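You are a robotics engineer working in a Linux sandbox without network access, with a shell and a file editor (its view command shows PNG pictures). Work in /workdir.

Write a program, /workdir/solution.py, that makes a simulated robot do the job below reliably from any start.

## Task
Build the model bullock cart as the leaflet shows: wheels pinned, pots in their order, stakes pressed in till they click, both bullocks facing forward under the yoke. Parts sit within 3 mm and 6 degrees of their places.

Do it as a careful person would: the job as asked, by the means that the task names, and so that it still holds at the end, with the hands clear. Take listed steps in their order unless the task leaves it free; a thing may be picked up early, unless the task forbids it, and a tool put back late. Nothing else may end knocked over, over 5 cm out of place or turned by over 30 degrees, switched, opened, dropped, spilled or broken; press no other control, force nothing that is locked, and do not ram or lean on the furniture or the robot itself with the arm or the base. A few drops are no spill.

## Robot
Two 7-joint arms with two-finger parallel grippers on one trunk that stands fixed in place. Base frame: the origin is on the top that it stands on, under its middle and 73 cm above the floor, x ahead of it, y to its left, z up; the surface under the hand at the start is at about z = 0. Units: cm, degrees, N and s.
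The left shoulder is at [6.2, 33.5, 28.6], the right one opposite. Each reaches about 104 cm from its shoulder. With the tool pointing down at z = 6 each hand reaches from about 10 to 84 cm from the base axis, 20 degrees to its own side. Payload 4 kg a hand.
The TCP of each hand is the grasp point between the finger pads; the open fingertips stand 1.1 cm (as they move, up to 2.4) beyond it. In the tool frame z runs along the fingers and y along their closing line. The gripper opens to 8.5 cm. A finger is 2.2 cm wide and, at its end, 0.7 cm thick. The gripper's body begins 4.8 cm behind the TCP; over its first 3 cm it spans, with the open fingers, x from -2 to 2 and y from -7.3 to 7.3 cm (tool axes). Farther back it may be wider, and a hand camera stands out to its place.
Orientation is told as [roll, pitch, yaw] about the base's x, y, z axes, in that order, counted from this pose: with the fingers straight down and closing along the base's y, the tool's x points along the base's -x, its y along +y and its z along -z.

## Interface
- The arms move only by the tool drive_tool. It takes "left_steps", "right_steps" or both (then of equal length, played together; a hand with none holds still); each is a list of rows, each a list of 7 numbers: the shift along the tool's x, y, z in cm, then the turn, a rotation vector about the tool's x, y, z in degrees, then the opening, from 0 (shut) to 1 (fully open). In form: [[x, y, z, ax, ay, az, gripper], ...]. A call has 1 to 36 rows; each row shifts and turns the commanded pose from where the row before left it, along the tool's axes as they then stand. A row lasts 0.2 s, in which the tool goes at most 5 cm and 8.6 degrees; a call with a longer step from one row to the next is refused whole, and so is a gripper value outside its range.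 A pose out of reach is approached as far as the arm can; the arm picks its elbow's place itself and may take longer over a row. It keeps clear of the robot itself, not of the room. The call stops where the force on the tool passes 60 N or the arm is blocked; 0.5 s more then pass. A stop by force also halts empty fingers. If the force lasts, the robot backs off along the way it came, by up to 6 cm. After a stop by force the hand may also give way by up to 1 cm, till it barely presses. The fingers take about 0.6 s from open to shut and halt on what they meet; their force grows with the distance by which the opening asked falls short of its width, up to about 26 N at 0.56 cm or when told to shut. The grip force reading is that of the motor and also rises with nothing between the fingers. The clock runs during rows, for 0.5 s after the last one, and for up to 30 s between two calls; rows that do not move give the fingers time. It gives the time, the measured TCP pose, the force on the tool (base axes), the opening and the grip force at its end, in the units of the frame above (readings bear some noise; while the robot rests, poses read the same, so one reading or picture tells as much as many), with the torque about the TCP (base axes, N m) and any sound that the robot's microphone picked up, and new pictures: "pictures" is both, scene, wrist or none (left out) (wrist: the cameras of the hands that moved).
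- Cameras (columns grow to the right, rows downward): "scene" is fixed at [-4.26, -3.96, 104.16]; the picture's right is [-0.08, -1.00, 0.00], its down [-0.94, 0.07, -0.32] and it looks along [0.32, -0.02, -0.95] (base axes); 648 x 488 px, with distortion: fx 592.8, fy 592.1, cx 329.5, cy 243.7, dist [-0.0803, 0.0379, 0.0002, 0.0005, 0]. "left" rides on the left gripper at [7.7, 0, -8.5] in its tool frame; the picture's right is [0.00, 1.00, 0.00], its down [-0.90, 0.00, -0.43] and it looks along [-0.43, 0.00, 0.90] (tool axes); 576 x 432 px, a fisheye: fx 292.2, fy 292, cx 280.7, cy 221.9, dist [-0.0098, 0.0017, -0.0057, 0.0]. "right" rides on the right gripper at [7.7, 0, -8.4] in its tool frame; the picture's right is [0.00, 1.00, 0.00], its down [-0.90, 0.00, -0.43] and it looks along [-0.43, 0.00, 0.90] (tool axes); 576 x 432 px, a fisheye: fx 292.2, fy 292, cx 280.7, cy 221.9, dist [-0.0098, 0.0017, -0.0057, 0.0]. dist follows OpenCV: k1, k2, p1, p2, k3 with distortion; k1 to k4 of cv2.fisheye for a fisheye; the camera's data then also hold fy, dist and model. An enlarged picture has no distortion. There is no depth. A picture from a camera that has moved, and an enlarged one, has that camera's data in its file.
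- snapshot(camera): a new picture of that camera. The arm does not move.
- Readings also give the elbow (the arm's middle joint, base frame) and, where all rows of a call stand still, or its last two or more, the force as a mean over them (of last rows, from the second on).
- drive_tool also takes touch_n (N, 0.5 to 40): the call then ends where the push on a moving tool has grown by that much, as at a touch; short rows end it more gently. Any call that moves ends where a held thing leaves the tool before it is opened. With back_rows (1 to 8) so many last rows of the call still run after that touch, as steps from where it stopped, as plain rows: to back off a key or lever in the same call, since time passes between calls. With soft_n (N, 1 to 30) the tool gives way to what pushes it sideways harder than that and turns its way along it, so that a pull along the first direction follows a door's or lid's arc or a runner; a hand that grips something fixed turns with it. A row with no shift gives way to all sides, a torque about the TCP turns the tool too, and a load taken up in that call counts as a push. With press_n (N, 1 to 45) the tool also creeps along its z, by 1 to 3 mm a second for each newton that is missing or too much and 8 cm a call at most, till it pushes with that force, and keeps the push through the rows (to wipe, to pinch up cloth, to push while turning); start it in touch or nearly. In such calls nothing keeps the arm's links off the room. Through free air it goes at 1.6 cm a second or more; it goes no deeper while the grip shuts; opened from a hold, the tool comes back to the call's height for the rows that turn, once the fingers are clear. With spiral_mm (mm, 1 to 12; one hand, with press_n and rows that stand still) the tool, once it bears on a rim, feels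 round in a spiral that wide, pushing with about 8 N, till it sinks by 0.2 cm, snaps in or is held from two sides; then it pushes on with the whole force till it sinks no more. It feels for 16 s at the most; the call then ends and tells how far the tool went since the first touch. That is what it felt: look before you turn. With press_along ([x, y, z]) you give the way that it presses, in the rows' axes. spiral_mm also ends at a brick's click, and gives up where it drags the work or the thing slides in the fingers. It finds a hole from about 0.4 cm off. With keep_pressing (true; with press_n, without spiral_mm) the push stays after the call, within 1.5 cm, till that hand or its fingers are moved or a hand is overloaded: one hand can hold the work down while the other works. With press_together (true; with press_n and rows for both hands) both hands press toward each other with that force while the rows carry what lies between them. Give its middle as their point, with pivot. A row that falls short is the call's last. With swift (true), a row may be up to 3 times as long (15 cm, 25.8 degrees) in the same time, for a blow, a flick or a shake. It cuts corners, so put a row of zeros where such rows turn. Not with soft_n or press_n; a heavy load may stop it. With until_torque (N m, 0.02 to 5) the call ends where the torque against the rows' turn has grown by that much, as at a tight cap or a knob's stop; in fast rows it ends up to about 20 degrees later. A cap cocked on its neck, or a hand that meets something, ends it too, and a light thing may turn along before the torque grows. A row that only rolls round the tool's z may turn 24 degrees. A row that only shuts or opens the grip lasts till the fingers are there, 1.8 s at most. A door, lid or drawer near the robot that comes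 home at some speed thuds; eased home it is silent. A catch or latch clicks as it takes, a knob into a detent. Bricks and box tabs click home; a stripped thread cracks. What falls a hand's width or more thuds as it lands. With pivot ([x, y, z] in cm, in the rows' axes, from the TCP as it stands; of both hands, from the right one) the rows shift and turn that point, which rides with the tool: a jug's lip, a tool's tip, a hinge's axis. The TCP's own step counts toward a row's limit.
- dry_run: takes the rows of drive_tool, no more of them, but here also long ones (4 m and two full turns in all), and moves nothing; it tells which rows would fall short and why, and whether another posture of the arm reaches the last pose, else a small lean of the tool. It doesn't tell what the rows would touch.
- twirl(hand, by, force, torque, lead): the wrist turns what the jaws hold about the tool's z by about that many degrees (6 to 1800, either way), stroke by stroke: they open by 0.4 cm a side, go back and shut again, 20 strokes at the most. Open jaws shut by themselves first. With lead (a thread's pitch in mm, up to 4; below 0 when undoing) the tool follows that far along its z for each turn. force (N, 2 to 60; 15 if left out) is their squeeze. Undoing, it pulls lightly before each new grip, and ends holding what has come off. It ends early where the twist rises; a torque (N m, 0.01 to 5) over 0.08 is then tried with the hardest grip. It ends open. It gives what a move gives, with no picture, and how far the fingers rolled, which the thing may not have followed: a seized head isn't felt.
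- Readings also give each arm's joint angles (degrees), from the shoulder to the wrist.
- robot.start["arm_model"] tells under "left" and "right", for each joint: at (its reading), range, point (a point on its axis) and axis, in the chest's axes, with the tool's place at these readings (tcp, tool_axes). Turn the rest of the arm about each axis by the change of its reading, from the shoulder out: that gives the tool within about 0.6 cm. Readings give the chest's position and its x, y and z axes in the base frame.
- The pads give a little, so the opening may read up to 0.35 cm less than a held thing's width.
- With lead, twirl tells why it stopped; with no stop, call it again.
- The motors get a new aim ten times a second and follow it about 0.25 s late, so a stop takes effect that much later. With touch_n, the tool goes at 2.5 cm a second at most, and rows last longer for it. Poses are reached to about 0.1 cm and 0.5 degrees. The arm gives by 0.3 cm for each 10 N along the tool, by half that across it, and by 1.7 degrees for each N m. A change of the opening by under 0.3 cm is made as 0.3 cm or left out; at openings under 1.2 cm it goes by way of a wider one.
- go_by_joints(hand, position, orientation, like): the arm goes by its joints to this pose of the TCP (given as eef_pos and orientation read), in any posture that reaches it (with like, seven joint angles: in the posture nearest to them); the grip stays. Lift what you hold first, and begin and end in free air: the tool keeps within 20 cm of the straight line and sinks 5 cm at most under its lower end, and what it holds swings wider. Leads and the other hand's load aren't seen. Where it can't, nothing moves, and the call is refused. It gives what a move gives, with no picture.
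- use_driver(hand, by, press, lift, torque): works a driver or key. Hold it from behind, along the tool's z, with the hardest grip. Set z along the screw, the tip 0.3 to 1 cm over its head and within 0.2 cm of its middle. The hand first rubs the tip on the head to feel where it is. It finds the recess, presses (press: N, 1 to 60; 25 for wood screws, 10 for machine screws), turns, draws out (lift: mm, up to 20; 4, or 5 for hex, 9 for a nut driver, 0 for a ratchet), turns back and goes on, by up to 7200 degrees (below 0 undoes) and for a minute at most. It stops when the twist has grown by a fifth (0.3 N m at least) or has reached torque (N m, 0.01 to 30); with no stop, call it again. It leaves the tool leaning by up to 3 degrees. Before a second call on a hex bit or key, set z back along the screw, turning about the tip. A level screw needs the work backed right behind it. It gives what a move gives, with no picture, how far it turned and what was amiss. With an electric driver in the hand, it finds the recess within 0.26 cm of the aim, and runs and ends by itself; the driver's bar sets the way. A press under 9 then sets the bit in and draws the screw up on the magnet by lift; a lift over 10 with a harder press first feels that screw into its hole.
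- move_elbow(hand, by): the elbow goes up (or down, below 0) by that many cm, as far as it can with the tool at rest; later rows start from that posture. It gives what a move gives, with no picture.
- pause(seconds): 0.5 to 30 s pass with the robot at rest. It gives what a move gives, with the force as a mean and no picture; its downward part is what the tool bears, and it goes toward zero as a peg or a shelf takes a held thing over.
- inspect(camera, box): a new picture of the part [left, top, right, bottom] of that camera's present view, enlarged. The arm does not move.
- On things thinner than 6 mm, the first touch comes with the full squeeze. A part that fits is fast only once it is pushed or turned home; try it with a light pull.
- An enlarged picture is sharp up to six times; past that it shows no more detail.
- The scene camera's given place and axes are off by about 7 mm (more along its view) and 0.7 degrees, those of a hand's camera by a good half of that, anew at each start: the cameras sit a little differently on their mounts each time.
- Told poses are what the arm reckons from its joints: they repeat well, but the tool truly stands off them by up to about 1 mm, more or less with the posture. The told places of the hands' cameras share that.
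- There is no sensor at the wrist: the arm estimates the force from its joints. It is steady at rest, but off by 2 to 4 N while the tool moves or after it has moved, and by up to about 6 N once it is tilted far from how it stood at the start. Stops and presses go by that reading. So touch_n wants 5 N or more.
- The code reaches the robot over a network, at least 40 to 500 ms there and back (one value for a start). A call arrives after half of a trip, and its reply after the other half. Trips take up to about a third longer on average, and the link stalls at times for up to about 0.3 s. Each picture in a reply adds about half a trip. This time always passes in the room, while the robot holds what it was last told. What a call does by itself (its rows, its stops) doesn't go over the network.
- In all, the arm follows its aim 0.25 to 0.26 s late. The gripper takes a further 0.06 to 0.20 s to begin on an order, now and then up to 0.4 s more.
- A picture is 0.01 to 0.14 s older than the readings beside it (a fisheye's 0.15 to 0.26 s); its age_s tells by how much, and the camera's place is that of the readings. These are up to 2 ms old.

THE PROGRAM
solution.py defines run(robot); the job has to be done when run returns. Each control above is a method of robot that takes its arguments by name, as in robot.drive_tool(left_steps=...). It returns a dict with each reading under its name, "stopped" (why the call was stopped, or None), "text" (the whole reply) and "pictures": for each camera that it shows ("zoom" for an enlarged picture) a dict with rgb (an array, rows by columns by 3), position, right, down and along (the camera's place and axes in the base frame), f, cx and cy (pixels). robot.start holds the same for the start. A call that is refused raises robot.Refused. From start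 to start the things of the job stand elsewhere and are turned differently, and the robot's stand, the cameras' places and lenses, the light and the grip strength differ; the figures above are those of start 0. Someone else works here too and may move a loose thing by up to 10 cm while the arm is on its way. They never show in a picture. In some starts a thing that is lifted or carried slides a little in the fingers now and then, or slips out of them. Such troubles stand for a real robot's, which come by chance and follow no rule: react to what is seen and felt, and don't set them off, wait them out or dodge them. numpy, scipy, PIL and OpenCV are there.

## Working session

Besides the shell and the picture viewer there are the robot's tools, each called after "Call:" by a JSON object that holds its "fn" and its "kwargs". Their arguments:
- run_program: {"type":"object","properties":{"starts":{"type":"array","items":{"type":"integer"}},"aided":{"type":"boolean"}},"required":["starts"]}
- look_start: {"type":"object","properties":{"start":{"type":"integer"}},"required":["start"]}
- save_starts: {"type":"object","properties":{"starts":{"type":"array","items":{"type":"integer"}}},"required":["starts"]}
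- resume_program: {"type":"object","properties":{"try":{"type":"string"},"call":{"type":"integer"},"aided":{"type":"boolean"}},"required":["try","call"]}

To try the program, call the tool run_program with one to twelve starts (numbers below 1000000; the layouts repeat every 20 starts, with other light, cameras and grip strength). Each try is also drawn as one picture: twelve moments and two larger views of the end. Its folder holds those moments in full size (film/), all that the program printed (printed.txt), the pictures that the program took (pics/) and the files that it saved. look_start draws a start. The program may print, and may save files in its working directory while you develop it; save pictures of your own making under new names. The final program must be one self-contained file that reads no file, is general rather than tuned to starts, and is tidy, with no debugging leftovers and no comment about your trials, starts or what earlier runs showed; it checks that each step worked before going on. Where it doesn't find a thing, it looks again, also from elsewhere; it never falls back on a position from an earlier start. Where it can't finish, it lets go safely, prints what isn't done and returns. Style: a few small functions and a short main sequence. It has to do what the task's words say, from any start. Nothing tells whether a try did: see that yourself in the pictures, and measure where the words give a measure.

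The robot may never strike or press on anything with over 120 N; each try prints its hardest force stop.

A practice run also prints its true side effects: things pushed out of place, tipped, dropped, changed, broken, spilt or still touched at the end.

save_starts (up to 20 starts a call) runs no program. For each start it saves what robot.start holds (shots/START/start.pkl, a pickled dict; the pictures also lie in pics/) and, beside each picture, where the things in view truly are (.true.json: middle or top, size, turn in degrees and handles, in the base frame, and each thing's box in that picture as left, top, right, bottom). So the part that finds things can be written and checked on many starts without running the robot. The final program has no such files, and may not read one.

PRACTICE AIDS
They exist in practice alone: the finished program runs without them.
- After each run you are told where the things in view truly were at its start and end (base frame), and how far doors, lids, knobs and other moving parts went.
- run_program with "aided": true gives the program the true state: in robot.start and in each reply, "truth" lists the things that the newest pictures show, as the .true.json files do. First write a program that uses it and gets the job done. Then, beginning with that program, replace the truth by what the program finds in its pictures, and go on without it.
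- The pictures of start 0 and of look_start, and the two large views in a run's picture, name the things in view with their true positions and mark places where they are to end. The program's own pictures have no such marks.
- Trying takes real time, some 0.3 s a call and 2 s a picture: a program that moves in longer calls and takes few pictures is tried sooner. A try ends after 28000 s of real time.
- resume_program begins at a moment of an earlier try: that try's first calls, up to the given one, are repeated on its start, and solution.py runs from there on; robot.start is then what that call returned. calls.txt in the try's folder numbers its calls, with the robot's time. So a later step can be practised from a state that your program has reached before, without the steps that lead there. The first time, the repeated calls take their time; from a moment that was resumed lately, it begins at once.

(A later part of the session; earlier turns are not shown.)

View /workdir/v/a.png

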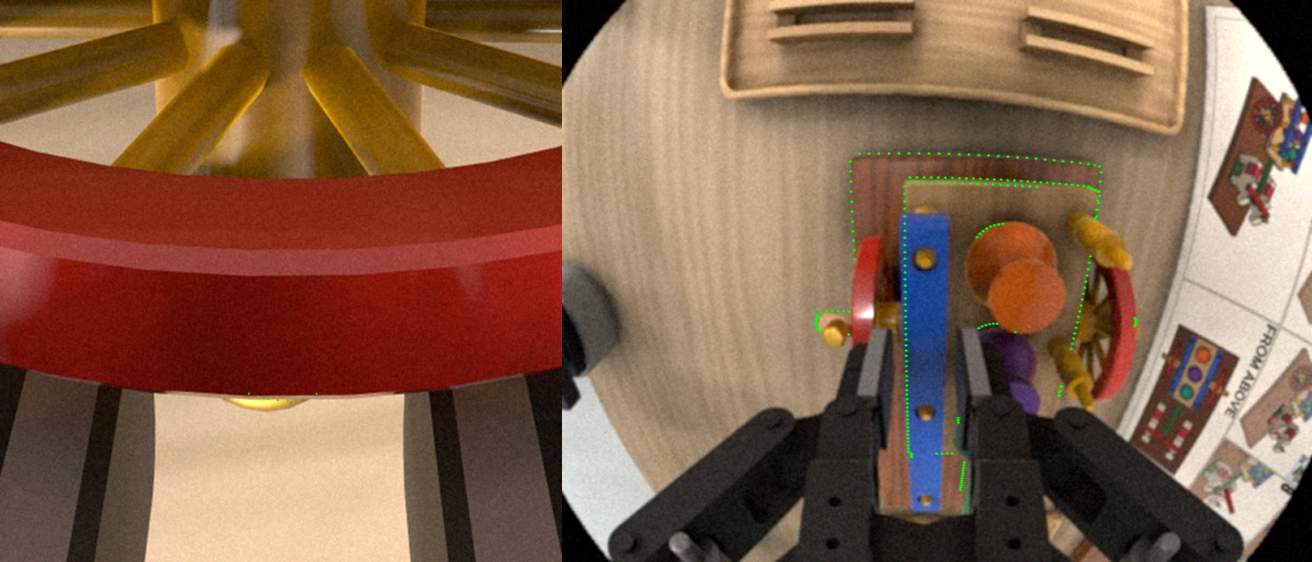

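```bash
cd /workdir && ls . src dev && wc -l src/*.py && cat build.sh && cat src/a_head.py src/b_shape.py src/c_parts.py
```

```text
.:
__pycache__
build.sh
dev
pics
runs
shots
solution.py
src
start0
v

dev:
ba.py
base.py
brief.py
cal1.py
col1.py
dims.py
ed.py
events.py
explore1.py
find1.py
fit_cart.py
fit_fing.py
fit_parts.py
inhand.py
lib.py
meas.py
mos.py
mounts.pkl
plan1.py
rd.py
sf.py
show.py
survey.py
t1.py
t2.py
t3.py
t4.py
wrap.py
zb.py
zb2.py

src:
a_head.py
b_shape.py
c_parts.py
d_kinds.py
e_view.py
f_find.py
g_arm.py
h_plan.py
i_site.py
j_work.py
   62 src/a_head.py
  140 src/b_shape.py
  109 src/c_parts.py
  106 src/d_kinds.py
  164 src/e_view.py
   81 src/f_find.py
  126 src/g_arm.py
  133 src/h_plan.py
  113 src/i_site.py
  167 src/j_work.py
 1201 total
#!/bin/bash
cd /workdir; cat src/[a-z]_*.py "$@" > solution.py; python3 -m py_compile solution.py && wc -l solution.py
"""Builds the model bullock cart with two arms, guided by the hand cameras. Units: cm, degrees, N."""
import itertools
from dataclasses import dataclass, field, replace
from functools import cached_property, lru_cache

import cv2
import numpy as np
from scipy.ndimage import gaussian_filter1d, maximum_filter
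from scipy.spatial import ConvexHull
from scipy.spatial.distance import cdist
from scipy.spatial.transform import Rotation

X, Y, Z = np.eye(3)


class Trouble(Exception):
    """A step did not work."""


# ---------------------------------------------------------------- poses (4 x 4 matrices)

def unit(v):
    return v / np.maximum(np.linalg.norm(v, axis=-1, keepdims=True), 1e-9)


def frame(position=(0, 0, 0), axes=np.eye(3)):
    pose = np.eye(4)
    pose[:3, :3], pose[:3, 3] = axes, position
    return pose


def shift(x=0.0, y=0.0, z=0.0):
    return frame((x, y, z))


def turn(axis, degrees):
    return frame(axes=Rotation.from_rotvec(np.radians(degrees) * np.asarray(axis)).as_matrix())


def inverse(pose):
    return frame(-pose[:3, :3].T @ pose[:3, 3], pose[:3, :3].T)


def placed(pose, points):
    return np.asarray(points) @ pose[:3, :3].T + pose[:3, 3]


def nudged(pose, step):
    """The pose shifted by step[:3] and turned about its own origin by step[3:], along the outer axes."""
    return frame(pose[:3, 3] + step[:3], Rotation.from_rotvec(step[3:], degrees=True).as_matrix() @ pose[:3, :3])


def step_between(a, b):
    """The step that nudges pose a into pose b."""
    return np.r_[b[:3, 3] - a[:3, 3], Rotation.from_matrix(b[:3, :3] @ a[:3, :3].T).as_rotvec(degrees=True)]


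def angle_between(u, v):
    return np.degrees(np.arccos(np.clip(unit(u) @ unit(v), -1, 1)))


FINGERS_DOWN = turn(Y, 180)


# ---------------------------------------------------------------- shapes

# Each paint's hue, its tolerance (degrees) and its least strength, measured from the colour of bare wood.
HUES = {"red": (-10, 18, 0.35), "pink": (28, 12, 0.3), "purple": (74, 16, 0.3), "blue": (120, 16, 0.35),
        "teal": (171, 13, 0.3), "green": (-155, 18, 0.25), "yellow": (-77, 14, 0.33), "orange": (-44, 13, 0.33),
        "white": (130, 45, 0.08)}
PAINTS = ["plain", *HUES]


class Shape:
    """A rigid thing: points on its edges to match in pictures, and convex blocks that stand for its bulk."""

    def __init__(self, edges=np.zeros((0, 14)), blocks=()):
        self.edges, self.blocks = edges, list(blocks)
        self.points, self.tangents, self.side_a, self.side_b = (edges[:, i:i + 3] for i in (0, 3, 6, 9))
        self.paints, self.weights = edges[:, 12].astype(int), edges[:, 13]

    def __add__(self, other):
        return Shape(np.vstack([self.edges, other.edges]), self.blocks + other.blocks)

    def at(self, pose):
        directions = (self.edges[:, 3:12].reshape(-1, 3) @ pose[:3, :3].T).reshape(-1, 9)
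        edges = np.hstack([placed(pose, self.points), directions, self.edges[:, 12:]])
        return Shape(edges, [block.at(pose) for block in self.blocks])

    def plain(self, weight):
        """The same shape without its paint, and with edges that count so much."""
        return Shape(self.edges * np.r_[np.ones(12), 0, weight], self.blocks)

    def bulk(self):
        return Shape(blocks=self.blocks)

    def corners(self):
        return np.vstack([block.corners for block in self.blocks])

    def coat(self, count=50):
        """Points just under the painted surface, each with its paint and weight."""
        painted = np.flatnonzero(self.paints)
        odds = self.weights[painted] / self.weights[painted].sum()
        picks = painted[np.searchsorted(np.cumsum(odds), (np.arange(count) + 0.5) / count)]
        points = self.points[picks] - 0.25 * unit(self.side_a[picks] + self.side_b[picks])
        return np.c_[points, self.paints[picks], np.full(count, 1 / count)]


class Block:
    """A convex solid."""

    def __init__(self, corners, planes=None):
        self.corners = np.asarray(corners, float)
        self.planes = np.unique(ConvexHull(self.corners).equations.round(4), axis=0) if planes is None else planes
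        self.middle = (self.corners.min(0) + self.corners.max(0)) / 2
        self.radius = np.linalg.norm(self.corners - self.middle, axis=1).max()

    def at(self, pose):
        return Block(placed(pose, self.corners), self.planes @ inverse(pose))

    def distance(self, points):
        """About how far the points lie outside; below zero inside."""
        return (points @ self.planes[:, :3].T + self.planes[:, 3]).max(1)

    def hides(self, points, eye):
        at_points = points @ self.planes[:, :3].T + self.planes[:, 3] + 0.02
        at_eye = self.planes[:, :3] @ eye + self.planes[:, 3] + 0.02
        crossing = at_points / np.where(np.abs(at_points - at_eye) < 1e-9, 1e-9, at_points - at_eye)
        enters = np.where(at_points > at_eye, crossing, 0).max(1)
        leaves = np.where(at_points <= at_eye, crossing, 1).min(1)
        return np.maximum(enters, 0) < np.minimum(leaves, 1)


def inside(points, blocks):
    return np.any([np.zeros(len(points), bool)] + [block.distance(points) < 0 for block in blocks], axis=0)


def together(shapes):
    return sum(shapes, Shape())


def mesh_edges(vertices, faces, paint, weight, spacing):
    """Points along every edge that two faces share, with the normals of both."""
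    sides = {}
    for face in faces:
        ring = vertices[list(face)]
        normal = unit(np.cross(ring, np.roll(ring, -1, 0)).sum(0))
        for pair in zip(face, face[1:] + face[:1]):
            sides.setdefault(tuple(sorted(pair)), []).append(normal)
    rows = []
    for (i, j), normals in sides.items():
        along = vertices[j] - vertices[i]
        length = np.linalg.norm(along)
        if len(normals) == 2 and length > 1e-6:
            count = int(length / spacing + 0.713) or 1
            share = weight * min(length / count / spacing, 1.0)
            for k in range(count):
                point = vertices[i] + along * (k + 0.5) / count
                rows.append(np.r_[point, along / length, normals[0], normals[1], PAINTS.index(paint), share])
    return np.array(rows)


def bands(rings, size):
    """Faces between successive rings of vertices."""
    return [(r * size + i, r * size + (i + 1) % size, (r + 1) * size + (i + 1) % size, (r + 1) * size + i)
            for r in range(rings - 1) for i in range(size)]


def circle(radius, z, sides):
    angles = np.arange(sides) * 2 * np.pi / sides
    return np.c_[radius * np.cos(angles), radius * np.sin(angles), np.full(sides, z)]


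def lathe(profile, paint, cores=(), weight=1.0, sides=24, spacing=0.2):
    """A body of revolution about z. The (radius, z) profile has the material on its left;
    each core (first, last) names a stretch of it that is convex."""
    vertices = np.vstack([circle(r, z, sides) for r, z in profile])
    blocks = [Block(np.vstack([circle(r, z, 12) for r, z in profile[a:b + 1]])) for a, b in cores]
    return Shape(mesh_edges(vertices, bands(len(profile), sides), paint, weight, spacing), blocks)


def prism(outline, low, high, paint, cores=None, weight=1.0, spacing=0.3):
    """An anticlockwise (x, y) outline drawn out along z; each core lists corners that span a convex piece."""
    n = len(outline)
    vertices = np.array([(x, y, z) for z in (low, high) for x, y in outline], float)
    faces = bands(2, n) + [tuple(range(n - 1, -1, -1)), tuple(range(n, 2 * n))]
    blocks = [Block(vertices[[i + k for i in core for k in (0, n)]]) for core in cores or [range(n)]]
    return Shape(mesh_edges(vertices, faces, paint, weight, spacing), blocks)


def box(xs, ys, zs, paint="plain", **style):
    return prism([(xs[0], ys[0]), (xs[1], ys[0]), (xs[1], ys[1]), (xs[0], ys[1])], *zs, paint, **style)


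def hole(x, y, z, radius, paint="plain", **style):
    """The mouth of a hole in a face that looks up."""
    return lathe([(radius + 0.1, z), (radius, z), (radius + 0.1, z - 0.01)], paint, **style).at(shift(x, y))


def peg(x, y, low, high, radius, paint="plain", **style):
    profile = [(radius, low), (radius, high - 0.3), (radius / 2, high), (0, high)]
    return lathe(profile, paint, [(0, 3)], sides=16, **style).at(shift(x, y))


# ---------------------------------------------------------------- the model's parts
# The cart's frame lies on the table under the middle of the deck: x forward, y to its left.
# Each part's frame is set so that the part goes home along its own -z.

DECK_Z, AXLE_Z, BOARD_Z, POLE_Z = 8.5, 6.3, 1.5, 8.1
WELL_XS, STAKE_XS, STAKE_Y, PIN_Y, WHEEL_Y = (-4.6, 0, 4.6), (-6, 0, 6), 3.2, 7.65, 5.7
BULLOCK_X, BULLOCK_Y, YOKE_X = 14.1, 3.8, 18.3
SIDES = (-1, 1)


def cart_shape():
    axle = [(0, -8.7), (0.4, -8.7), (0.6, -8.4), (0.6, 8.4), (0.4, 8.7), (0, 8.7)]
    pieces = [box((-7.95, 24.95), (-7.45, 7.45), (0.08, BOARD_Z - 0.05), weight=0.3, spacing=0.6),
              box((-7.5, 7.5), (-4, 4), (7.1, DECK_Z)),
              box((-0.9, 0.9), (-4.5, 4.5), (5.4, 7.1)).bulk(),
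              box((-1.0, 1.0), (-2.5, 2.5), (BOARD_Z, 5.4)).bulk(),
              lathe(axle, "plain", [(0, 5)], weight=0.5, spacing=0.3).at(shift(z=AXLE_Z) @ turn(X, 90)),
              box((7.5, 17.5), (-0.48, 0.48), (7.2, POLE_Z)),
              box((17.5, 19.08), (-0.98, 0.98), (7.2, POLE_Z)),
              peg(YOKE_X, 0, POLE_Z, 9.7, 0.3)]
    pieces += [hole(x, 0, DECK_Z, 1.33) for x in WELL_XS]
    for side in SIDES:
        pieces += [hole(x, side * STAKE_Y, DECK_Z, 0.32, sides=16, weight=2) for x in STAKE_XS]
        pieces += [hole(0, side * PIN_Y, AXLE_Z + 0.575, 0.24, sides=16, weight=2)]
        pieces += [peg(BULLOCK_X + x, side * BULLOCK_Y, BOARD_Z, 2.6, 0.275, weight=2) for x in (-1.2, 1.2)]
    return together(pieces)


def wheel_shape():
    rim = [(3.6, -0.495), (4.4, -0.495), (4.49, -0.4), (4.49, 0.4), (4.4, 0.495), (3.6, 0.495), (3.6, -0.495)]
    hub = [(0.65, -1.1), (1.1, -1.1), (1.1, 1.1), (0.65, 1.1), (0.65, -1.1)]
    felloe = box((3.65, 4.35), (-1.1, 1.1), (-0.52, 0.52)).bulk()
    spokes = Shape(blocks=[Block(np.vstack([circle(3.6, z, 12) for z in (-0.25, 0.25)]))])
    return together([lathe(rim, "red", sides=48, spacing=0.3), lathe(hub, "yellow", [(1, 2)]), spokes]
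                    + [felloe.at(turn(Z, angle)) for angle in range(0, 360, 30)])


def pin_shape():
    profile = [(0, -1.6), (0.1, -1.6), (0.2, -1.33), (0.2, 0), (0.52, 0), (0.595, 0.08), (0.595, 1.05), (0.47, 1.2),
               (0, 1.2)]
    return lathe(profile, "yellow", [(0, 3), (4, 8)], spacing=0.12)


def pot_shape(paint):
    profile = [(0, 0), (1.11, 0), (1.24, 0.19), (1.24, 1.05), (1.69, 1.99), (1.76, 2.29), (1.7, 2.67), (0.93, 3.8),
               (0.92, 4.25), (1.25, 4.62), (1.25, 4.98), (0, 4.98)]
    return lathe(profile, paint, [(0, 3), (3, 7), (7, 8), (8, 11)], sides=32)


def stake_shape():
    profile = [(0, -0.7), (0.17, -0.7), (0.31, -0.46), (0.31, 0), (0.59, 0.03), (0.59, 0.55), (0.52, 0.78),
               (0.59, 1.05), (0.59, 2.35), (0.52, 2.6), (0.59, 2.75), (0.59, 3.3), (0.275, 3.3), (0.275, 4.32),
               (0.14, 4.6), (0, 4.6)]
    return lathe(profile, "yellow", [(0, 3), (4, 11), (12, 15)], spacing=0.12)


def bar_shape(length, holes, paint):
    mouths = together(hole(x, 0, 0.5, 0.38, weight=2) for x in holes)
    bar = box((-length / 2, length / 2), (-0.692, 0.692), (-0.5, 0.5), paint)
    return (bar + mouths + mouths.at(turn(X, 180))).at(shift(z=0.5))


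def bullock_shape():
    side = [(2.33, 0.5), (3.37, 0.5), (3.46, 2.85), (4.58, 3.44), (5.57, 4.85), (7.04, 4.52), (7.87, 5.0), (7.79, 5.62),
            (6.44, 7.25), (5.82, 7.28), (5.38, 6.22), (3.18, 6.2), (2.76, 7.15), (1.95, 7.28), (1.34, 6.26),
            (-1.97, 6.08), (-3.11, 6.19), (-3.88, 5.52), (-3.7, 3.0), (-3.38, 0.5), (-2.33, 0.5), (-2.15, 2.52),
            (-1.66, 3.0), (1.58, 2.95), (2.24, 2.48)]
    cores = [(0, 1, 2, 23, 24), (18, 19, 20, 21, 22), (2, 3, 4, 10, 11, 14, 15, 16, 17, 18, 22, 23),
             (4, 5, 6, 7, 8, 9, 10), (11, 12, 13, 14)]
    horn = lathe([(0.2, 7.2), (0.09, 9.05)], "blue", [(0, 1)], sides=8).bulk()
    return together([prism(side, -0.96, 0.96, "plain", cores, weight=0.6).at(turn(X, 90)),
                     box((-2.0, 0.77), (-1.02, 1.02), (3.6, 6.34), "pink", weight=1.5),
                     box((-4, 4), (-1.13, 1.13), (0, 0.5), "green", weight=0.6),
                     horn.at(shift(6.05, 0.7)), horn.at(shift(6.05, -0.7))])


def fingertip_z(width):
    """How far the fingertips stand beyond the TCP; they swing out as they shut."""
    return 1.2 + np.sqrt(5.7 ** 2 - (width / 2 - 0.55) ** 2) - np.sqrt(5.7 ** 2 - 3.7 ** 2)


def finger_shape():
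    """One finger, from the middle of its pad's tip."""
    corner = [(0.62 + 0.48 * np.cos(a), 0.48 * np.sin(a) - 0.48) for a in np.radians([0, 22.5, 45, 67.5, 90])]
    pad = prism([(-1.1, -3.75), (1.1, -3.75), *corner, *[(-x, z) for x, z in corner[::-1]]], -0.66, 0, "plain",
                spacing=0.2)
    back = prism([(-3.2, 0.66), (-0.65, 0.66), (-0.65, 1.15), (-1.14, 1.345), (-3.2, 1.345)], -0.7, 0.7, "plain",
                 spacing=0.2)
    return pad.at(turn(X, 90)) + back.at(turn(Y, -90))


FINGER = finger_shape()
PALM = together([box((-2, 2), (-2.2, 2.2), (-7.5, -4.8)), box((-3.8, 3.8), (-4.2, 4.2), (-19, -7.5)),
                 box((-5.9, -3.6), (-1.5, 1.5), (-13, -8.0))]).bulk()
CAMERA_BOX = box((3.8, 9.6), (-1.6, 1.6), (-13.5, -8.0)).bulk()


@lru_cache
def gripper_shape(width):
    """The gripper at this opening, in the tool's frame, without its camera."""
    y, z = width / 2, fingertip_z(width)
    knuckle = Block([(x, *p) for x in (-1.5, 1.5) for p in ((y + 0.15, z - 3.2), (y + 1.45, z - 3.2), (0.5, -8), (2, -8))])
    elbow = 7.0 + 0.05 * y
    link = Block([(x, *p) for x in (-1.4, 1.4)
                  for p in ((y + 1, z - 3.7), (y + 3.1, z - 4.6), (elbow, z - 9.8), (3, -9))])
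    finger = FINGER.at(shift(0, y, z)) + Shape(blocks=[knuckle, link])
    return finger + finger.at(turn(Z, 180)) + PALM
```

```bash
cd /workdir && cat src/d_kinds.py src/e_view.py src/f_find.py
```

```text
# ---------------------------------------------------------------- kinds of things

TRAY_Z = 0.6
SUPPORTS = (TRAY_Z, 0.0, BOARD_Z, DECK_Z)
SPINS = [turn(Z, angle) for angle in range(0, 360, 15)]


@dataclass(eq=False)
class Kind:
    """What all things of one sort share."""
    name: str
    shape: Shape
    stored: np.ndarray                                  # how it stands at first, but for its place and heading
    fallen: list = field(default_factory=list)          # the other ways in which it can lie
    rack: Shape = Shape()                               # what holds it while it stands so
    twins: list = field(default_factory=lambda: [np.eye(4)])        # turns that leave it looking the same
    pinches: list = field(default_factory=list)         # places for the pads: z the way in, y the closing line
    width: float = 0.0                                  # between the pads
    entry: float = 0.0                                  # how far it slides into its seat
    coat: np.ndarray = None

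    def __post_init__(self):
        self.coat = self.shape.coat() if self.coat is None else self.coat

    @property
    def round(self):
        return len(self.twins) >= len(SPINS)

    def rests(self):
        """One such thing in each of the ways in which it may be found, the first one as it is stored."""
        lowest = [placed(pose, self.shape.points)[:, 2].min() for pose in self.fallen]
        return [Thing(self, self.stored, self.rack)] + [Thing(self, shift(z=z - low) @ pose) for z in SUPPORTS
                                                        for pose, low in zip(self.fallen, lowest)]


@dataclass(eq=False)
class Thing:
    kind: Kind
    pose: np.ndarray
    extra: Shape = Shape()                              # bulk that goes with it: its rack, or what is built on it

    @property
    def shape(self):
        return self.kind.shape + self.extra

    @property
    def blocks(self):
        return [block.at(self.pose) for block in self.shape.blocks]

    @property
    def coat(self):
        """The points of its coat that lie open, where they are now."""
        coat = self.kind.coat[~inside(self.kind.coat[:, :3], self.extra.blocks)]
        return np.c_[placed(self.pose, coat[:, :3]), coat[:, 3], coat[:, 4] / coat[:, 4].clip(0).sum()]


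def pattern(paint, painted, bare):
    """A coat made of points that show the paint and points that do not."""
    return np.array([(*point, PAINTS.index(paint), sign / len(painted))
                     for points, sign in ((painted, 1), (bare, -1)) for point in points])


def bar_kind(name, length, holes, paint, pinch_xs):
    twins = [shift(z=0.5) @ turn(Z, a) @ turn(X, b) @ shift(z=-0.5) for a in (0, 180) for b in (0, 180)]
    return Kind(name, bar_shape(length, holes, paint), shift(z=TRAY_Z), [np.eye(4), turn(X, 90)], twins=twins,
                pinches=[shift(x, 0, 0.9) @ FINGERS_DOWN for x in pinch_xs], width=1.4,
                entry=1.3 if len(holes) > 1 else 1.6)


def pot_kind(paint):
    return Kind(paint + " pot", pot_shape(paint), shift(z=TRAY_Z), [np.eye(4), turn(Y, 77), turn(Y, 101), turn(Y, 180)],
                twins=SPINS, pinches=[shift(z=4.75) @ FINGERS_DOWN], width=2.5, entry=0.8)


def cart_kind():
    green = [(x, 0, POLE_Z) for x in np.arange(8, 19, 0.5)] + [(x, y, 8.3) for x in WELL_XS for y in (-0.6, 0, 0.6)]
    bare = [(x, 0, DECK_Z) for x in (-6.8, -2.3, 2.3, 6.4, 6.8)] + [(x, 0, POLE_Z) for x in (19.8, 20.2, 20.6)]
    return Kind("cart", cart_shape(), np.eye(4), coat=pattern("green", green, bare))


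def leaflet_kind():
    sheet = box((0.7, 30.5), (-21, 21), (-0.3, 0), spacing=0.6).at(LEAFLET_SLOPE)
    margins = [(1.2, y, 0) for y in np.linspace(-20, 20, 16)] + [(x, y, 0) for x in (3, 6, 9) for y in (-20, 20)]
    beside = [(x, y, 0) for x in (0.5, 2, 4) for y in (-22.5, 22.5)] + [(-1.2, y, 0) for y in np.linspace(-20, 20, 16)]
    return Kind("leaflet", sheet + Shape(blocks=[Block([*sheet.corners(), (18, -21, 0), (18, 21, 0)])]), np.eye(4),
                coat=pattern("white", placed(LEAFLET_SLOPE, margins), beside))


LEAFLET_SLOPE = turn(Y, -60)
LEAFLET = leaflet_kind()
CART = cart_kind()
WHEEL = Kind("wheel", wheel_shape(), shift(z=5.1) @ turn(X, 90), [np.eye(4), turn(X, 90)],
             box((-3.6, 3.6), (-5.1, -2.2), (-1.9, 1.9)).bulk(), SPINS + [spin @ turn(X, 180) for spin in SPINS],
             [shift(x=4.1) @ turn(Y, -90) @ turn(Z, 90)], 1.0, 4.1)
PIN = Kind("linchpin", pin_shape(), shift(z=2.4), [turn(Y, 90), turn(Y, 180)], box((-1.3, 1.3), (-1.3, 1.3), (-2.4, 0)).bulk(),
           SPINS, [shift(z=0.9) @ FINGERS_DOWN], 1.19, 1.6)
STAKE = Kind("stake", stake_shape(), shift(z=1.5), [turn(Y, 90)], box((-1.3, 1.3), (-1.3, 1.3), (-1.5, 0)).bulk(),
             SPINS, [shift(z=2.3) @ FINGERS_DOWN], 1.19, 0.7)
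POTS = {paint: pot_kind(paint) for paint in ("orange", "purple", "teal")}
RAIL = bar_kind("rail", 14.4, STAKE_XS, "blue", (2.3, 6.4))
YOKE = bar_kind("yoke", 11.6, [0], "red", [0])
BULLOCK = Kind("bullock", bullock_shape(), shift(z=TRAY_Z), [np.eye(4), turn(X, 90), turn(X, -90)],
               pinches=[shift(x, 0, z) @ FINGERS_DOWN for x, z in ((-0.6, 5.7), (2.4, 6.2), (4.3, 5.7))], width=2.0, entry=1.1)
KIT = {WHEEL: 2, BULLOCK: 2, RAIL: 2, YOKE: 1, **dict.fromkeys(POTS.values(), 1), STAKE: 6, PIN: 2}


# ---------------------------------------------------------------- pictures

class View:
    """One picture from a hand's camera, with the tool's pose and the jaws' width at that moment."""

    def __init__(self, picture, tool, mount, width=0.0, tint=np.ones(3)):
        self.picture, self.tool, self.width, self.tint = picture, tool, width, tint
        self.pose = tool @ mount
        self.rgb = np.asarray(picture["rgb"], np.float32)
        self.focal = np.array([picture["f"], picture.get("fy", picture["f"])])
        self.centre = np.array([picture["cx"], picture["cy"]])
        self.bend = np.asarray(picture["dist"], float) if picture.get("model") == "fisheye" else None
        self.size = np.array(self.rgb.shape[1::-1])

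    @cached_property
    def paints(self):
        """For each paint, how surely each pixel shows it; in place of "plain", whether the pixel shows anything."""
        shades = cv2.GaussianBlur(self.rgb, (0, 0), 0.8) / np.float32(self.tint) + 0.05
        chroma = np.log(shades[..., 0] / shades[..., 1]) + 1j * np.log(shades[..., 2] / shades[..., 1])
        hue, strength, lit = np.angle(chroma, deg=True), np.abs(chroma), np.clip(shades.max(2) / 0.15 - 1.7, 0, 1)
        maps = [lit * np.clip(2 - np.abs((hue - middle + 180) % 360 - 180) / tolerance * 1.4, 0, 1)
                * np.clip(strength / least * 1.5 - 1, 0, 1) for middle, tolerance, least in HUES.values()]
        return np.float32([lit, *maps])

    def pixels(self, points):
        """Where points given in the camera's own frame appear."""
        if self.bend is None:
            return points[..., :2] / np.maximum(points[..., 2:], 1e-3) * self.focal + self.centre
        off_axis = np.maximum(np.hypot(points[..., 0], points[..., 1]), 1e-9)
        angle = np.minimum(np.arctan2(off_axis, points[..., 2]), 1.5)
        bent = angle * np.polyval([*self.bend[::-1], 1], angle ** 2)
        return points[..., :2] * (bent / off_axis)[..., None] * self.focal + self.centre

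    def project(self, points):
        return self.pixels(placed(inverse(self.pose), points))

    def rays(self, pixels):
        flat = (np.asarray(pixels, float).reshape(-1, 2) - self.centre) / self.focal
        if self.bend is not None:
            flat = cv2.fisheye.undistortPoints(flat[:, None], np.eye(3), self.bend)[:, 0]
        return unit(np.c_[flat, np.ones(len(flat))]) @ self.pose[:3, :3].T

    def on_level(self, pixels, z):
        """The points at height z that the pixels show."""
        rays, eye = self.rays(pixels), self.pose[:3, 3]
        return eye + rays * (z - eye[2]) / np.minimum(rays[:, 2:], -1e-3)

    def shows(self, pixels, margin=3):
        inside = ((pixels > margin) & (pixels < self.size - 1 - margin)).all(-1)
        return inside if self.bend is None else inside & (np.linalg.norm(pixels - self.centre, axis=-1) < 305)


def sample(image, pixels, border=cv2.BORDER_REPLICATE):
    """The image between its pixels; pixels has the shape (rows, columns, 2)."""
    return cv2.remap(image, np.asarray(pixels, np.float32), None, cv2.INTER_LINEAR, borderMode=border)


def hidden(points, eye, blocks):
    result = np.zeros(len(points), bool)
    sight = unit(points - eye)
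    for block in blocks:
        offset = block.middle - eye
        near = np.flatnonzero(~result & (offset @ offset - (sight @ offset) ** 2 < block.radius ** 2))
        if len(near):
            result[near] = block.hides(points[near], eye)
    return result


class Outline:
    """The edge points of a shape that a view shows, with their pixels and the pixel directions across them."""

    def __init__(self, view, shape, pose, hiders=()):
        to_camera = inverse(view.pose) @ pose
        eye = inverse(to_camera)[:3, 3]
        sight = unit(eye - shape.points)
        facing_a, facing_b = (shape.side_a * sight).sum(1), (shape.side_b * sight).sum(1)
        rim = facing_a * facing_b < 0
        crease = (np.minimum(facing_a, facing_b) > 0.15) & ((shape.side_a * shape.side_b).sum(1) < 0.6)
        keep = np.flatnonzero((rim | crease) & (np.abs((shape.tangents * sight).sum(1)) < 0.93))
        keep = keep[view.shows(view.pixels(placed(to_camera, shape.points[keep])))]
        outward = unit(shape.side_a[keep] + shape.side_b[keep])
        lifted = shape.points[keep] + 0.04 * outward
        own, covered = hidden(lifted, eye, shape.blocks), hidden(placed(pose, lifted), view.pose[:3, 3], hiders)
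        self.covered = shape.weights[keep] @ (covered & ~own & rim[keep] & (shape.paints[keep] > 0))
        keep, lifted = keep[~own & ~covered], lifted[~own & ~covered]
        self.view, self.points, self.rim = view, shape.points[keep], rim[keep]
        self.paints, self.weights = shape.paints[keep], shape.weights[keep]
        local = placed(to_camera, self.points)
        self.pixels = view.pixels(local)
        self.along = unit(view.pixels(local + 0.02 * shape.tangents[keep] @ to_camera[:3, :3].T) - self.pixels)
        self.across = self.along[:, ::-1] * [1, -1]
        inward = ((view.pixels(placed(to_camera, lifted)) - self.pixels) * self.across).sum(1) < 0
        self.across[inward] *= -1
        self.scale = view.focal[0] / np.linalg.norm(local, axis=1)

    def find_edges(self, reach):
        """For each point, the four clearest picture edges within reach (cm): their offsets (pixels) and clarity."""
        span = int(np.clip(reach * np.median(self.scale), 3, 40)) + 3
        offsets = np.arange(-span, span + 0.1, 0.5)
        line = self.pixels[:, None] + offsets[:, None] * self.across[:, None]
        colours = sum(sample(self.view.rgb, line + k * self.along[:, None]) for k in (-1.2, 0, 1.2)) / 3
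        slope = np.linalg.norm(gaussian_filter1d(colours, 1.6, axis=1, order=1), axis=2) * 2
        before, here, after = slope[:, :-2], slope[:, 1:-1], slope[:, 2:]
        peaks = np.where((here >= before) & (here > after), here, 0)
        best = np.argsort(-peaks, axis=1)[:, :4]
        before, here, after, peaks = (np.take_along_axis(a, best, 1) for a in (before, here, after, peaks))
        self.found = offsets[1:-1][best] + 0.25 * (before - after) / np.minimum(before - 2 * here + after, -1e-6)
        self.clarity = peaks ** 2 / (peaks ** 2 + 6.0 ** 2 + (0.4 * peaks[:, :1]) ** 2)

    def contrast(self):
        """For each point of the painted silhouette, how well its paint fills the inside and stops at the edge."""
        chosen = np.flatnonzero(self.rim & (self.paints > 0))
        step = self.across[chosen] * np.maximum(0.2 * self.scale[chosen, None], 2)
        columns, rows = np.clip(self.pixels[chosen] + [-step, step], 0, self.view.size - 1).round().astype(int).T
        inside, outside = self.view.paints[self.paints[chosen, None], rows, columns].T
        return inside * (1 - 0.7 * outside), self.weights[chosen]

    def offsets(self, to_camera):
        """How far the points move across their edges when the shape stands at to_camera instead."""
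        return ((self.view.pixels(placed(to_camera, self.points)) - self.pixels) * self.across).sum(1)

    def pull(self, offsets, slack):
        """The gap to the likeliest picture edge for each point, and how far it can be trusted."""
        gaps = self.found - offsets[:, None]
        width = np.hypot(slack * self.scale, 0.6)[:, None]
        likely = self.clarity * np.exp(-0.5 * (gaps / width) ** 2)
        best = likely.argmax(1)[:, None]
        return np.take_along_axis(gaps, best, 1)[:, 0], np.take_along_axis(likely, best, 1)[:, 0]


def align(sights, relate, leeway, reach=0.25):
    """Finds the numbers x, each within about its leeway of zero, that lay shapes onto their pictures' edges.

    sights lists (view, shape, hiders); relate(x) gives for each the poses (of the camera, of the shape).
    Returns x and the share of edge points that agree."""
    leeway = np.asarray(leeway, float)
    x, agreement = np.zeros(len(leeway)), 0.0
    probes = np.vstack([np.zeros(len(x)), 1e-3 * np.eye(len(x))])
    for slack in (reach, reach / 2, min(reach / 4, 0.06), 0.025):
        outlines, used = [], []
        for k, ((view, shape, hiders), (camera, pose)) in enumerate(zip(sights, relate(x))):
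            outline = Outline(view, shape, view.pose @ inverse(camera) @ pose, hiders)
            if len(outline.points) > 3:
                outline.find_edges(2 * slack)
                outlines.append(outline)
                used.append(k)
        if not outlines:
            return x, 0.0
        moves = np.array([np.concatenate([o.offsets(inverse(pairs[k][0]) @ pairs[k][1]) for o, k in zip(outlines, used)])
                          for pairs in map(relate, x + probes)])
        slopes, start = (moves[1:] - moves[0]).T / 1e-3, x
        weights = np.concatenate([o.weights for o in outlines])
        noise = np.concatenate([np.hypot(0.04 * o.scale, 0.8) for o in outlines])
        ends = np.cumsum([len(o.points) for o in outlines])[:-1]
        for width in slack * np.array([1, 1, 0.8, 0.8, 0.6, 0.6]):
            pulls = [o.pull(part, width) for o, part in zip(outlines, np.split(slopes @ (x - start), ends))]
            gaps, trust = (np.concatenate(column) for column in zip(*pulls))
            weighted = slopes.T * (weights * trust / noise ** 2)
            information = weighted @ slopes + np.diag(leeway ** -2)
            x = x + np.linalg.solve(information, weighted @ gaps - x / leeway ** 2)
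        agreement = weights @ np.minimum(trust / 0.4, 1) / weights.sum()
    return x, agreement


# ---------------------------------------------------------------- finding things

CELL, BORDER = 0.3, 110
FLOOR_PLAN = np.stack(np.meshgrid(np.arange(2, 68, CELL), np.arange(-70, 58, CELL), indexing="ij"), -1)
AT_REST = (0.5, 0.5, 0.003, 0.2, 0.2, 8)


def hiders_for(view, blocks):
    return blocks + [block.at(view.tool) for block in gripper_shape(round(view.width, 1)).blocks]


def likeness(sights, poses):
    """How well a shape's paints fill its silhouette in its views, from 0 to 1."""
    if not sights[0][1].paints.any():
        return 1.0
    outlines = [Outline(view, shape, pose, hiders) for (view, shape, hiders), pose in zip(sights, poses)]
    marks, weights = (np.concatenate(column) for column in zip(*(outline.contrast() for outline in outlines)))
    return marks @ weights / (weights.sum() + 0.25 * sum(outline.covered for outline in outlines) + 3)


def fit(views, thing, blocks, leeway=AT_REST, reach=0.4):
    """Lays a thing's edges onto the views. Returns a mark from 0 to 1, and the thing where it fits."""
    sights = [(view, thing.shape, hiders_for(view, blocks)) for view in views]
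    step, agreement = align(sights, lambda x: [(view.pose, nudged(thing.pose, x)) for view in views], leeway, reach)
    step[3:] -= thing.kind.round * thing.pose[:3, 2] * (thing.pose[:3, 2] @ step[3:])
    pose = nudged(thing.pose, step)
    return agreement * likeness(sights, [pose] * len(views)), replace(thing, pose=pose)


def overlaps(thing, blocks):
    return inside(thing.coat[:, :3], blocks).mean() > 0.25


class Survey:
    """The paints that several views show, gathered level by level over the table."""

    def __init__(self, views):
        self.views = views
        self.pixels, self.layer = lru_cache(1)(self.pixels), lru_cache(150)(self.layer)

    def pixels(self, level):
        points = np.dstack([FLOOR_PLAN, np.full(FLOOR_PLAN.shape[:2], level * CELL)])
        return [np.float32(view.project(points)) for view in self.views]

    def layer(self, paint, level):
        painted, seen = (sum(sample(view.paints[k], pixels, cv2.BORDER_CONSTANT)
                             for view, pixels in zip(self.views, self.pixels(level))) for k in (paint, 0))
        return np.pad(cv2.GaussianBlur(painted / (seen + 0.5), (0, 0), 0.6), BORDER)

    def hints(self, thing):
        """The likeliest places and headings for a thing that rests as this one does, each with a mark."""
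        coat = thing.coat[np.argsort(thing.coat[:, 2])]
        middle = np.r_[(coat.min(0) + coat.max(0))[:2] / 2, 0]
        spread = np.linalg.norm(coat[:, :2] - middle[:2], axis=1).max()
        upright = thing.kind.round and abs(thing.pose[2, 2]) > 0.99
        headings = [0] if upright else np.linspace(0, 360, 2 * int(np.clip(6 * spread, 12, 60)), endpoint=False)
        layers = [self.layer(int(paint), round(z / CELL)) for z, paint in coat[:, 2:4]]
        rows, columns = FLOOR_PLAN.shape[:2]
        marks = np.zeros((len(headings), rows, columns), np.float32)
        for total, heading in zip(marks, headings):
            cells = np.round(placed(turn(Z, heading), coat[:, :3] - middle)[:, :2] / CELL).astype(int) + BORDER
            for layer, (i, j), weight in zip(layers, cells, coat[:, 4]):
                cv2.scaleAdd(layer[i:i + rows, j:j + columns], weight, total, total)
        peaks = np.argwhere((marks > 0.2) & (marks == maximum_filter(marks, (5, 7, 7), mode="wrap")))
        return [(marks[h, i, j],
                 replace(thing, pose=shift(*FLOOR_PLAN[i, j]) @ turn(Z, headings[h]) @ shift(*-middle) @ thing.pose))
                for h, i, j in peaks[np.argsort(-marks[tuple(peaks.T)])[:60]]]

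    def find(self, rests, count, blocks, leeway=AT_REST):
        """Up to so many things that rest in one of these ways and stand clear of the blocks."""
        hints = sorted((hint for rest in rests for hint in self.hints(rest)), key=lambda hint: -hint[0])
        free = itertools.islice((thing for _, thing in hints if not overlaps(thing, blocks)), 6 * count + 3 * len(rests))
        things = []
        for mark, thing in sorted((fit(self.views, hint, blocks, leeway) for hint in free), key=lambda pair: -pair[0]):
            if not overlaps(thing, blocks):
                thing.mark = mark
                things.append(thing)
                blocks = blocks + thing.blocks
        return things
```

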